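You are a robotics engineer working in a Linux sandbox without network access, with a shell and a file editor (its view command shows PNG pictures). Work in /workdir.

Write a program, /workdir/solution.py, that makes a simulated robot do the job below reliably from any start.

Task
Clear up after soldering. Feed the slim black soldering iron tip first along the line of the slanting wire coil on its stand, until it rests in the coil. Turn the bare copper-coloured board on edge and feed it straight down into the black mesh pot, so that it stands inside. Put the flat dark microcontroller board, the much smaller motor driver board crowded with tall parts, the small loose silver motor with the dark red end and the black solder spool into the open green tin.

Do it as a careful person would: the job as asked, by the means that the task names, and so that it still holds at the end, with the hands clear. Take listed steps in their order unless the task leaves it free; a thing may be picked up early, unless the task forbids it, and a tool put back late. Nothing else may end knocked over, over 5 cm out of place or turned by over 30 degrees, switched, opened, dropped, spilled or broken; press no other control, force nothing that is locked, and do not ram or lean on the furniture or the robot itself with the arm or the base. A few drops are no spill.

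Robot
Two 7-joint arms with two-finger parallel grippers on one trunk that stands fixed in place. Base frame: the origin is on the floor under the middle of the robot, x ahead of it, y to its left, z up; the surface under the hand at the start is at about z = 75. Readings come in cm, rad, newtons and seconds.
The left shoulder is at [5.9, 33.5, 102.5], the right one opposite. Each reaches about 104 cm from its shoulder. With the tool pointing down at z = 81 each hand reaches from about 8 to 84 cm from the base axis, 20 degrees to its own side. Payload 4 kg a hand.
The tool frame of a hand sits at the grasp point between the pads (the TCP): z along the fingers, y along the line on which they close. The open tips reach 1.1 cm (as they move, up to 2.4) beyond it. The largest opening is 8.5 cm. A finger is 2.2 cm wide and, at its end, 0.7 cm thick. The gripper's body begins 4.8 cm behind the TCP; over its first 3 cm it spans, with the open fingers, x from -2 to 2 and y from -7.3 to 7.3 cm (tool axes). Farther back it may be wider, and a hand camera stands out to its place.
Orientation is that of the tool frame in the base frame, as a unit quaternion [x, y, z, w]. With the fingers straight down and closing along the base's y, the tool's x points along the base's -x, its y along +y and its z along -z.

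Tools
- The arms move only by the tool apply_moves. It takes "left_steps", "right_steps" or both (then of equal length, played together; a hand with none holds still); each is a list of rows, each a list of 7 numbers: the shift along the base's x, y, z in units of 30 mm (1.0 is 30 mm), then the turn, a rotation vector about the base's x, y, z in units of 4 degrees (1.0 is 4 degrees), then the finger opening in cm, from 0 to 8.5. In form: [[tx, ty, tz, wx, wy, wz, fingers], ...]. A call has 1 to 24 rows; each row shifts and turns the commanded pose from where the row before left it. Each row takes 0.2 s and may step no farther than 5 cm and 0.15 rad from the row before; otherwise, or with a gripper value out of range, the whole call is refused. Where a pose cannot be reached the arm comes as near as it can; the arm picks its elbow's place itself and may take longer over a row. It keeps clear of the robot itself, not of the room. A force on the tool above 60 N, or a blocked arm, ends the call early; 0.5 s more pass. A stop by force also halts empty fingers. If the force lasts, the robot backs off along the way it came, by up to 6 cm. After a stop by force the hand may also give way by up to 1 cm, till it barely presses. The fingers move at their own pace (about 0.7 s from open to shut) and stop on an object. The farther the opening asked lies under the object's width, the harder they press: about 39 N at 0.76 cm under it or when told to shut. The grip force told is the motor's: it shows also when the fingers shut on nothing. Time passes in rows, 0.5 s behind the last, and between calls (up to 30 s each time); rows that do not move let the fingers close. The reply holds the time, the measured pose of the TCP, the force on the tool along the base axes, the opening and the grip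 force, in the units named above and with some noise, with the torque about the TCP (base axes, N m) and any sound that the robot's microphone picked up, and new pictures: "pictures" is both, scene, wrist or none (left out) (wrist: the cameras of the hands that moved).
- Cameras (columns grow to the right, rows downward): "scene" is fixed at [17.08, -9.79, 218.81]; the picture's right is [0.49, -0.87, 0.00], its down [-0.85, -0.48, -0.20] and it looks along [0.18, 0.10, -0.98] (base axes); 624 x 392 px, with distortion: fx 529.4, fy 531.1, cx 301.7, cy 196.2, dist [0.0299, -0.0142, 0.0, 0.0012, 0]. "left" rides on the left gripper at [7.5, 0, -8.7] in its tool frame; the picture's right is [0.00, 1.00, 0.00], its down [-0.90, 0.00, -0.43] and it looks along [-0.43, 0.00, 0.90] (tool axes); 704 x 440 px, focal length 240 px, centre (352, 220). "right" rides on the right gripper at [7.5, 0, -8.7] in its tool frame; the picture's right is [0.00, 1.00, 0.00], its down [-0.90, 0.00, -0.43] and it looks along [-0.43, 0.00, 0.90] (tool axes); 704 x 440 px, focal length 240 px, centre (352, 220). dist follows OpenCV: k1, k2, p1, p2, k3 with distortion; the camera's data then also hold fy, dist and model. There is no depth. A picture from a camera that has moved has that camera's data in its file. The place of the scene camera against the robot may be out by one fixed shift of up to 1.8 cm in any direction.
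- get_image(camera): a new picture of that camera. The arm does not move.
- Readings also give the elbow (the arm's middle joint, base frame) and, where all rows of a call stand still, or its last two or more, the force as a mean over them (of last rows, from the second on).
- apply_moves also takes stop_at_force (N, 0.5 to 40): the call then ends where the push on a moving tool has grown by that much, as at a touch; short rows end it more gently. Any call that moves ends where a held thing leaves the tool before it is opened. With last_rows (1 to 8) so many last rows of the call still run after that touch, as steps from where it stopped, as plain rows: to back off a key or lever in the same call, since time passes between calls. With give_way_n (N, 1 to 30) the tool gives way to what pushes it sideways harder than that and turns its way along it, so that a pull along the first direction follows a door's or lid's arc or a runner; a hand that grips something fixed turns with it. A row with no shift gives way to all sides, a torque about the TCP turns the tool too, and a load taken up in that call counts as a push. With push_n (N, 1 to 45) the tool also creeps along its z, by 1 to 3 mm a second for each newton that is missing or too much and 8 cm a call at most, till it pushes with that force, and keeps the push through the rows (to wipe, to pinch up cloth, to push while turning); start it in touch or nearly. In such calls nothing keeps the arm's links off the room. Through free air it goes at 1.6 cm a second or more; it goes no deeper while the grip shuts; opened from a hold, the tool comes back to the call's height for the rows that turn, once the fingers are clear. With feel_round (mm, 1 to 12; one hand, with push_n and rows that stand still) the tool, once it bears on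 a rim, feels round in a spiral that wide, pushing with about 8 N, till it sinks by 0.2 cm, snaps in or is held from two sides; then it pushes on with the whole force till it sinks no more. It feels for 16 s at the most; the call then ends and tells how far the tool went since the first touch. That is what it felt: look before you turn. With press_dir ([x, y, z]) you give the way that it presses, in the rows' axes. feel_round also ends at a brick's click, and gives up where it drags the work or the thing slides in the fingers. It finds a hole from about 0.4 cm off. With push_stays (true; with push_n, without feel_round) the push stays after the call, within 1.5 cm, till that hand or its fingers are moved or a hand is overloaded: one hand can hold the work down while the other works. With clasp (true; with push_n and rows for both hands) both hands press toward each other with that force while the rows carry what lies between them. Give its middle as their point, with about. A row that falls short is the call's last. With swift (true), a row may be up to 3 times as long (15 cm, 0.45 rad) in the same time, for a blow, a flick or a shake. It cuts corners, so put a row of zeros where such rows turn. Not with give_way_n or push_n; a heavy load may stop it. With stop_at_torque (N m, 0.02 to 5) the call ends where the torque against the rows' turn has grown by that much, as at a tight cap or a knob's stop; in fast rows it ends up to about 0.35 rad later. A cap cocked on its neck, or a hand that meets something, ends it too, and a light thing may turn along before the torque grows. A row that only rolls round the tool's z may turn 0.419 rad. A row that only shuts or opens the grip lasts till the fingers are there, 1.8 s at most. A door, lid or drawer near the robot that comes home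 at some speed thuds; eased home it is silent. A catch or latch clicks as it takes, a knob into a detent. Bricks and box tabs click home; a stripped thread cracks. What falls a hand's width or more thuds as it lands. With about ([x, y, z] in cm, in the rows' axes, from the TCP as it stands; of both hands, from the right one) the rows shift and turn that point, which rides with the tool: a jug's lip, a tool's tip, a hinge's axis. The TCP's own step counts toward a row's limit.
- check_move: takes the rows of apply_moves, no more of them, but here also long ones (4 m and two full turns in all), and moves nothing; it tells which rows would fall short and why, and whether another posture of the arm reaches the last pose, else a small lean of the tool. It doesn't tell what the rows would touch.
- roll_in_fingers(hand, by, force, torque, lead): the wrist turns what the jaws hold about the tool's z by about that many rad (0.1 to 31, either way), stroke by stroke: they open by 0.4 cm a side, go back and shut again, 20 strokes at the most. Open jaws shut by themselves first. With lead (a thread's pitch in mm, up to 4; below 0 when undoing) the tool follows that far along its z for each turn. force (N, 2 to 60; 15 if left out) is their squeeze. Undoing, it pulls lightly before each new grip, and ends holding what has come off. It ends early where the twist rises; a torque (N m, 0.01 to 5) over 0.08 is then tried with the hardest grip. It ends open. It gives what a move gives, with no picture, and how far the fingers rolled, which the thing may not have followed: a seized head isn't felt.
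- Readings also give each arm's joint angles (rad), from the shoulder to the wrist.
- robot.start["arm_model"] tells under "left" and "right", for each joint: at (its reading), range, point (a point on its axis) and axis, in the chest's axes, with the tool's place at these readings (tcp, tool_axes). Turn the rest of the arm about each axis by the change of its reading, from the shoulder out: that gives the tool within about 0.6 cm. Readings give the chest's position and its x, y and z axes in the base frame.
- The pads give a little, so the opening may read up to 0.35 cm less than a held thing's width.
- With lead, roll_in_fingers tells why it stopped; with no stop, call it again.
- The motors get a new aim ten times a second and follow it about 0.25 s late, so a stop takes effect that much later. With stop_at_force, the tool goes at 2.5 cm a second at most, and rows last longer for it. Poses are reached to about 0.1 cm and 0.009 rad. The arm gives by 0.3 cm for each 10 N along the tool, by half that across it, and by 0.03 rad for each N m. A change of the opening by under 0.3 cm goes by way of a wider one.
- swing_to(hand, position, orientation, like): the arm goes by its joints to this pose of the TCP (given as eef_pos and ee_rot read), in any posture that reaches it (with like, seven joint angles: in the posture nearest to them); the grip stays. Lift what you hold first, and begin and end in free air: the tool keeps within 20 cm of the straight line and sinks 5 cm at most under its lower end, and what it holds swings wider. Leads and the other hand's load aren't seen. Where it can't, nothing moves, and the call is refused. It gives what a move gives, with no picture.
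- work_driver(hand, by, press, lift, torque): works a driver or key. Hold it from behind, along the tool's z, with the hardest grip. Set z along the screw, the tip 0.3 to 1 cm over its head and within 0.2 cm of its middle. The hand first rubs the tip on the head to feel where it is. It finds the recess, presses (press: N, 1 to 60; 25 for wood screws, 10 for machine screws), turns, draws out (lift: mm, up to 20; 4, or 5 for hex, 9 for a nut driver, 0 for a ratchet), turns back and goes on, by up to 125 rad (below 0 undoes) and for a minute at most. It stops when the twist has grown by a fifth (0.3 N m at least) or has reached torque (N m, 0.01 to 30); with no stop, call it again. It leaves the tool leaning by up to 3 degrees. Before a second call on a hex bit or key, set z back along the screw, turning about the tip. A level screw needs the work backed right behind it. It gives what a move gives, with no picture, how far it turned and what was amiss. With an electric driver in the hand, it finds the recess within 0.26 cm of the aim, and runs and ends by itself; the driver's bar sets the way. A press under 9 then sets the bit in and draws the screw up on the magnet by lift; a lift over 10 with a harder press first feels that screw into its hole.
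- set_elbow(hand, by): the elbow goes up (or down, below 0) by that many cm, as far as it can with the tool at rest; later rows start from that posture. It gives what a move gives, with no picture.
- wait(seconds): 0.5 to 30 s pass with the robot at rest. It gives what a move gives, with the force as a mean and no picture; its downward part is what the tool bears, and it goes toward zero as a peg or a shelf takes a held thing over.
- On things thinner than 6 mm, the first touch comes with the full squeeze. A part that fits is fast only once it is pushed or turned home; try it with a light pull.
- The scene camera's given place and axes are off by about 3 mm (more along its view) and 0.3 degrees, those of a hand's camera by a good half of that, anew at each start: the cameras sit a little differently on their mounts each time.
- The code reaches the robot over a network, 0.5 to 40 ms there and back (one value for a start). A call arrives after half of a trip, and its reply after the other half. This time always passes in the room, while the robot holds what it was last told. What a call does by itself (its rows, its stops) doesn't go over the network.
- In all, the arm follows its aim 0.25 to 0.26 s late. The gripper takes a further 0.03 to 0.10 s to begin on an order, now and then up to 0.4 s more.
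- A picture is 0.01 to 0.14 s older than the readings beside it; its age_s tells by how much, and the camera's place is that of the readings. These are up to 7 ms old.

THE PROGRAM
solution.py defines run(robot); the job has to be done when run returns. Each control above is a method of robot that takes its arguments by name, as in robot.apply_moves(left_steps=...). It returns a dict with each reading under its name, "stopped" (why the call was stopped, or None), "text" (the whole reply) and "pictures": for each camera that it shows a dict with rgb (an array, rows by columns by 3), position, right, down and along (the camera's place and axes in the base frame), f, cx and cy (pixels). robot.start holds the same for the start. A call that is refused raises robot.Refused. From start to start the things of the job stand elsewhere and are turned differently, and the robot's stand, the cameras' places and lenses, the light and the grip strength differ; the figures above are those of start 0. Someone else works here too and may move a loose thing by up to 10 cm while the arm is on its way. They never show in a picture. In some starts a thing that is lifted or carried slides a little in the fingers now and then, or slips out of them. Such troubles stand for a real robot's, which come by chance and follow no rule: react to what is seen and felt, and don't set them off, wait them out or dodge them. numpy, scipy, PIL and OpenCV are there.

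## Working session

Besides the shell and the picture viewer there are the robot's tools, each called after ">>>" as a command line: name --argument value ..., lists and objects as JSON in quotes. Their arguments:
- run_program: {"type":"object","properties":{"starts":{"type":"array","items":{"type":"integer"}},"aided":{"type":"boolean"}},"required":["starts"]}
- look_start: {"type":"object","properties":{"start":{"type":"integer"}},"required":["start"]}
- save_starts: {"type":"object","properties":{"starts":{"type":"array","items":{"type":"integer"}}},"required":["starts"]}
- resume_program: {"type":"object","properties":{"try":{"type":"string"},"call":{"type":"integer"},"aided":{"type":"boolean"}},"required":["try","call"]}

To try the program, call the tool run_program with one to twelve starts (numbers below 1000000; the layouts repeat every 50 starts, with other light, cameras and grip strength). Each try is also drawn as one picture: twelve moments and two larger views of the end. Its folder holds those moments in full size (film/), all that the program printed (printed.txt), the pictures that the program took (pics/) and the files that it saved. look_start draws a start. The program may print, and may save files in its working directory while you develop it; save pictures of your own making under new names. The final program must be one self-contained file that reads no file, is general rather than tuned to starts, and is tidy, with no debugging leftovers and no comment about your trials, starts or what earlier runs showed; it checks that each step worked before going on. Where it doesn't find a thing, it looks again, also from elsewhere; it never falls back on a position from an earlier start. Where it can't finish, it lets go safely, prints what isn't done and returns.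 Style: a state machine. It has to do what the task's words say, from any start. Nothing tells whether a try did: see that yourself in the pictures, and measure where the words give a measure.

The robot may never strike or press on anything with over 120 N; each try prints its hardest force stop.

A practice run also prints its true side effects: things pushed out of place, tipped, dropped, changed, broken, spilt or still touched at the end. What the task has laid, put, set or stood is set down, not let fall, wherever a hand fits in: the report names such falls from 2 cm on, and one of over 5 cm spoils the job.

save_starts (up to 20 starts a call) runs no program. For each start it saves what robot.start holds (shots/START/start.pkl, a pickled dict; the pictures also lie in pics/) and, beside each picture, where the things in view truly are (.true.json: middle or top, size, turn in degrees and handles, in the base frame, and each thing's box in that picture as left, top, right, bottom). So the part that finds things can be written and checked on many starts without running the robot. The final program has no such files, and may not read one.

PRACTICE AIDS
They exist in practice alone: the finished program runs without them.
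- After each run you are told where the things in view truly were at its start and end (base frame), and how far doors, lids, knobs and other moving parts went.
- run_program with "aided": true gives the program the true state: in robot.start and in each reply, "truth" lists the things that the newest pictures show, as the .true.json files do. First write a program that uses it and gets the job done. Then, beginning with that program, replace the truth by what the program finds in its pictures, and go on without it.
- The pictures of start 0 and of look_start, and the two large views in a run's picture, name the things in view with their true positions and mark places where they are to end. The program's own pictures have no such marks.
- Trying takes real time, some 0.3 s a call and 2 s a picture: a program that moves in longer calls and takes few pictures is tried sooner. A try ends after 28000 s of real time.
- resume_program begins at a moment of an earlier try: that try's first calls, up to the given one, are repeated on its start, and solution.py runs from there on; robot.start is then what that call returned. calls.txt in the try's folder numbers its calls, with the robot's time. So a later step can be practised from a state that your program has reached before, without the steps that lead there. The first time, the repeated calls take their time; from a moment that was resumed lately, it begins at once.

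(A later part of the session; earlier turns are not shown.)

View /tmp/ends.png

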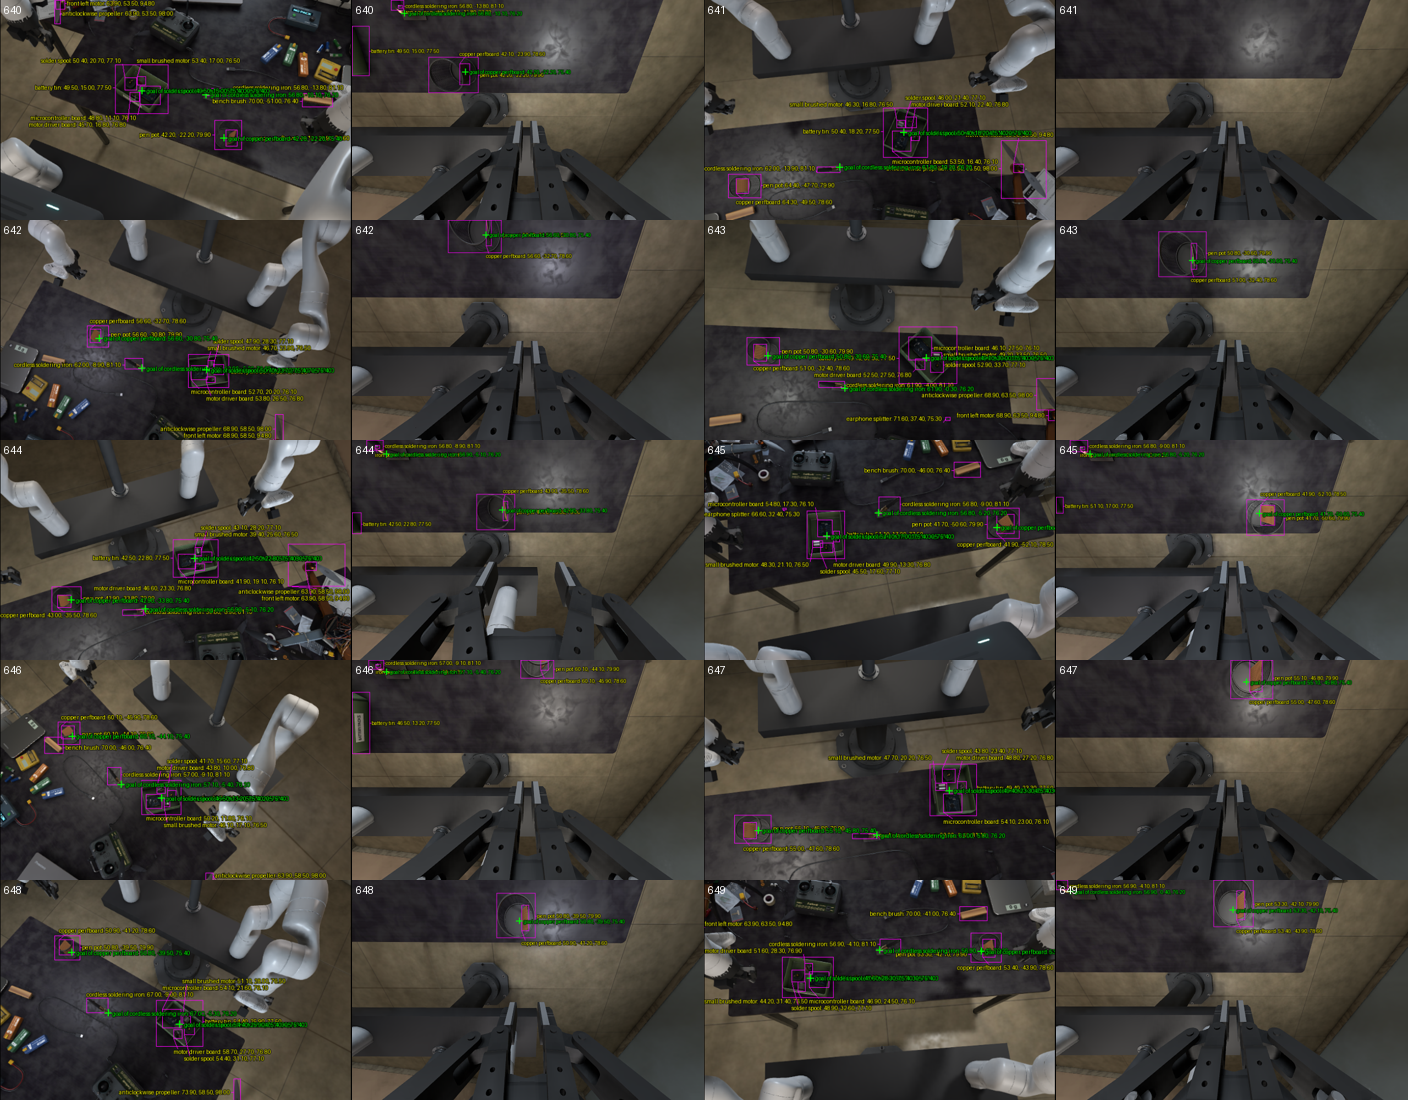

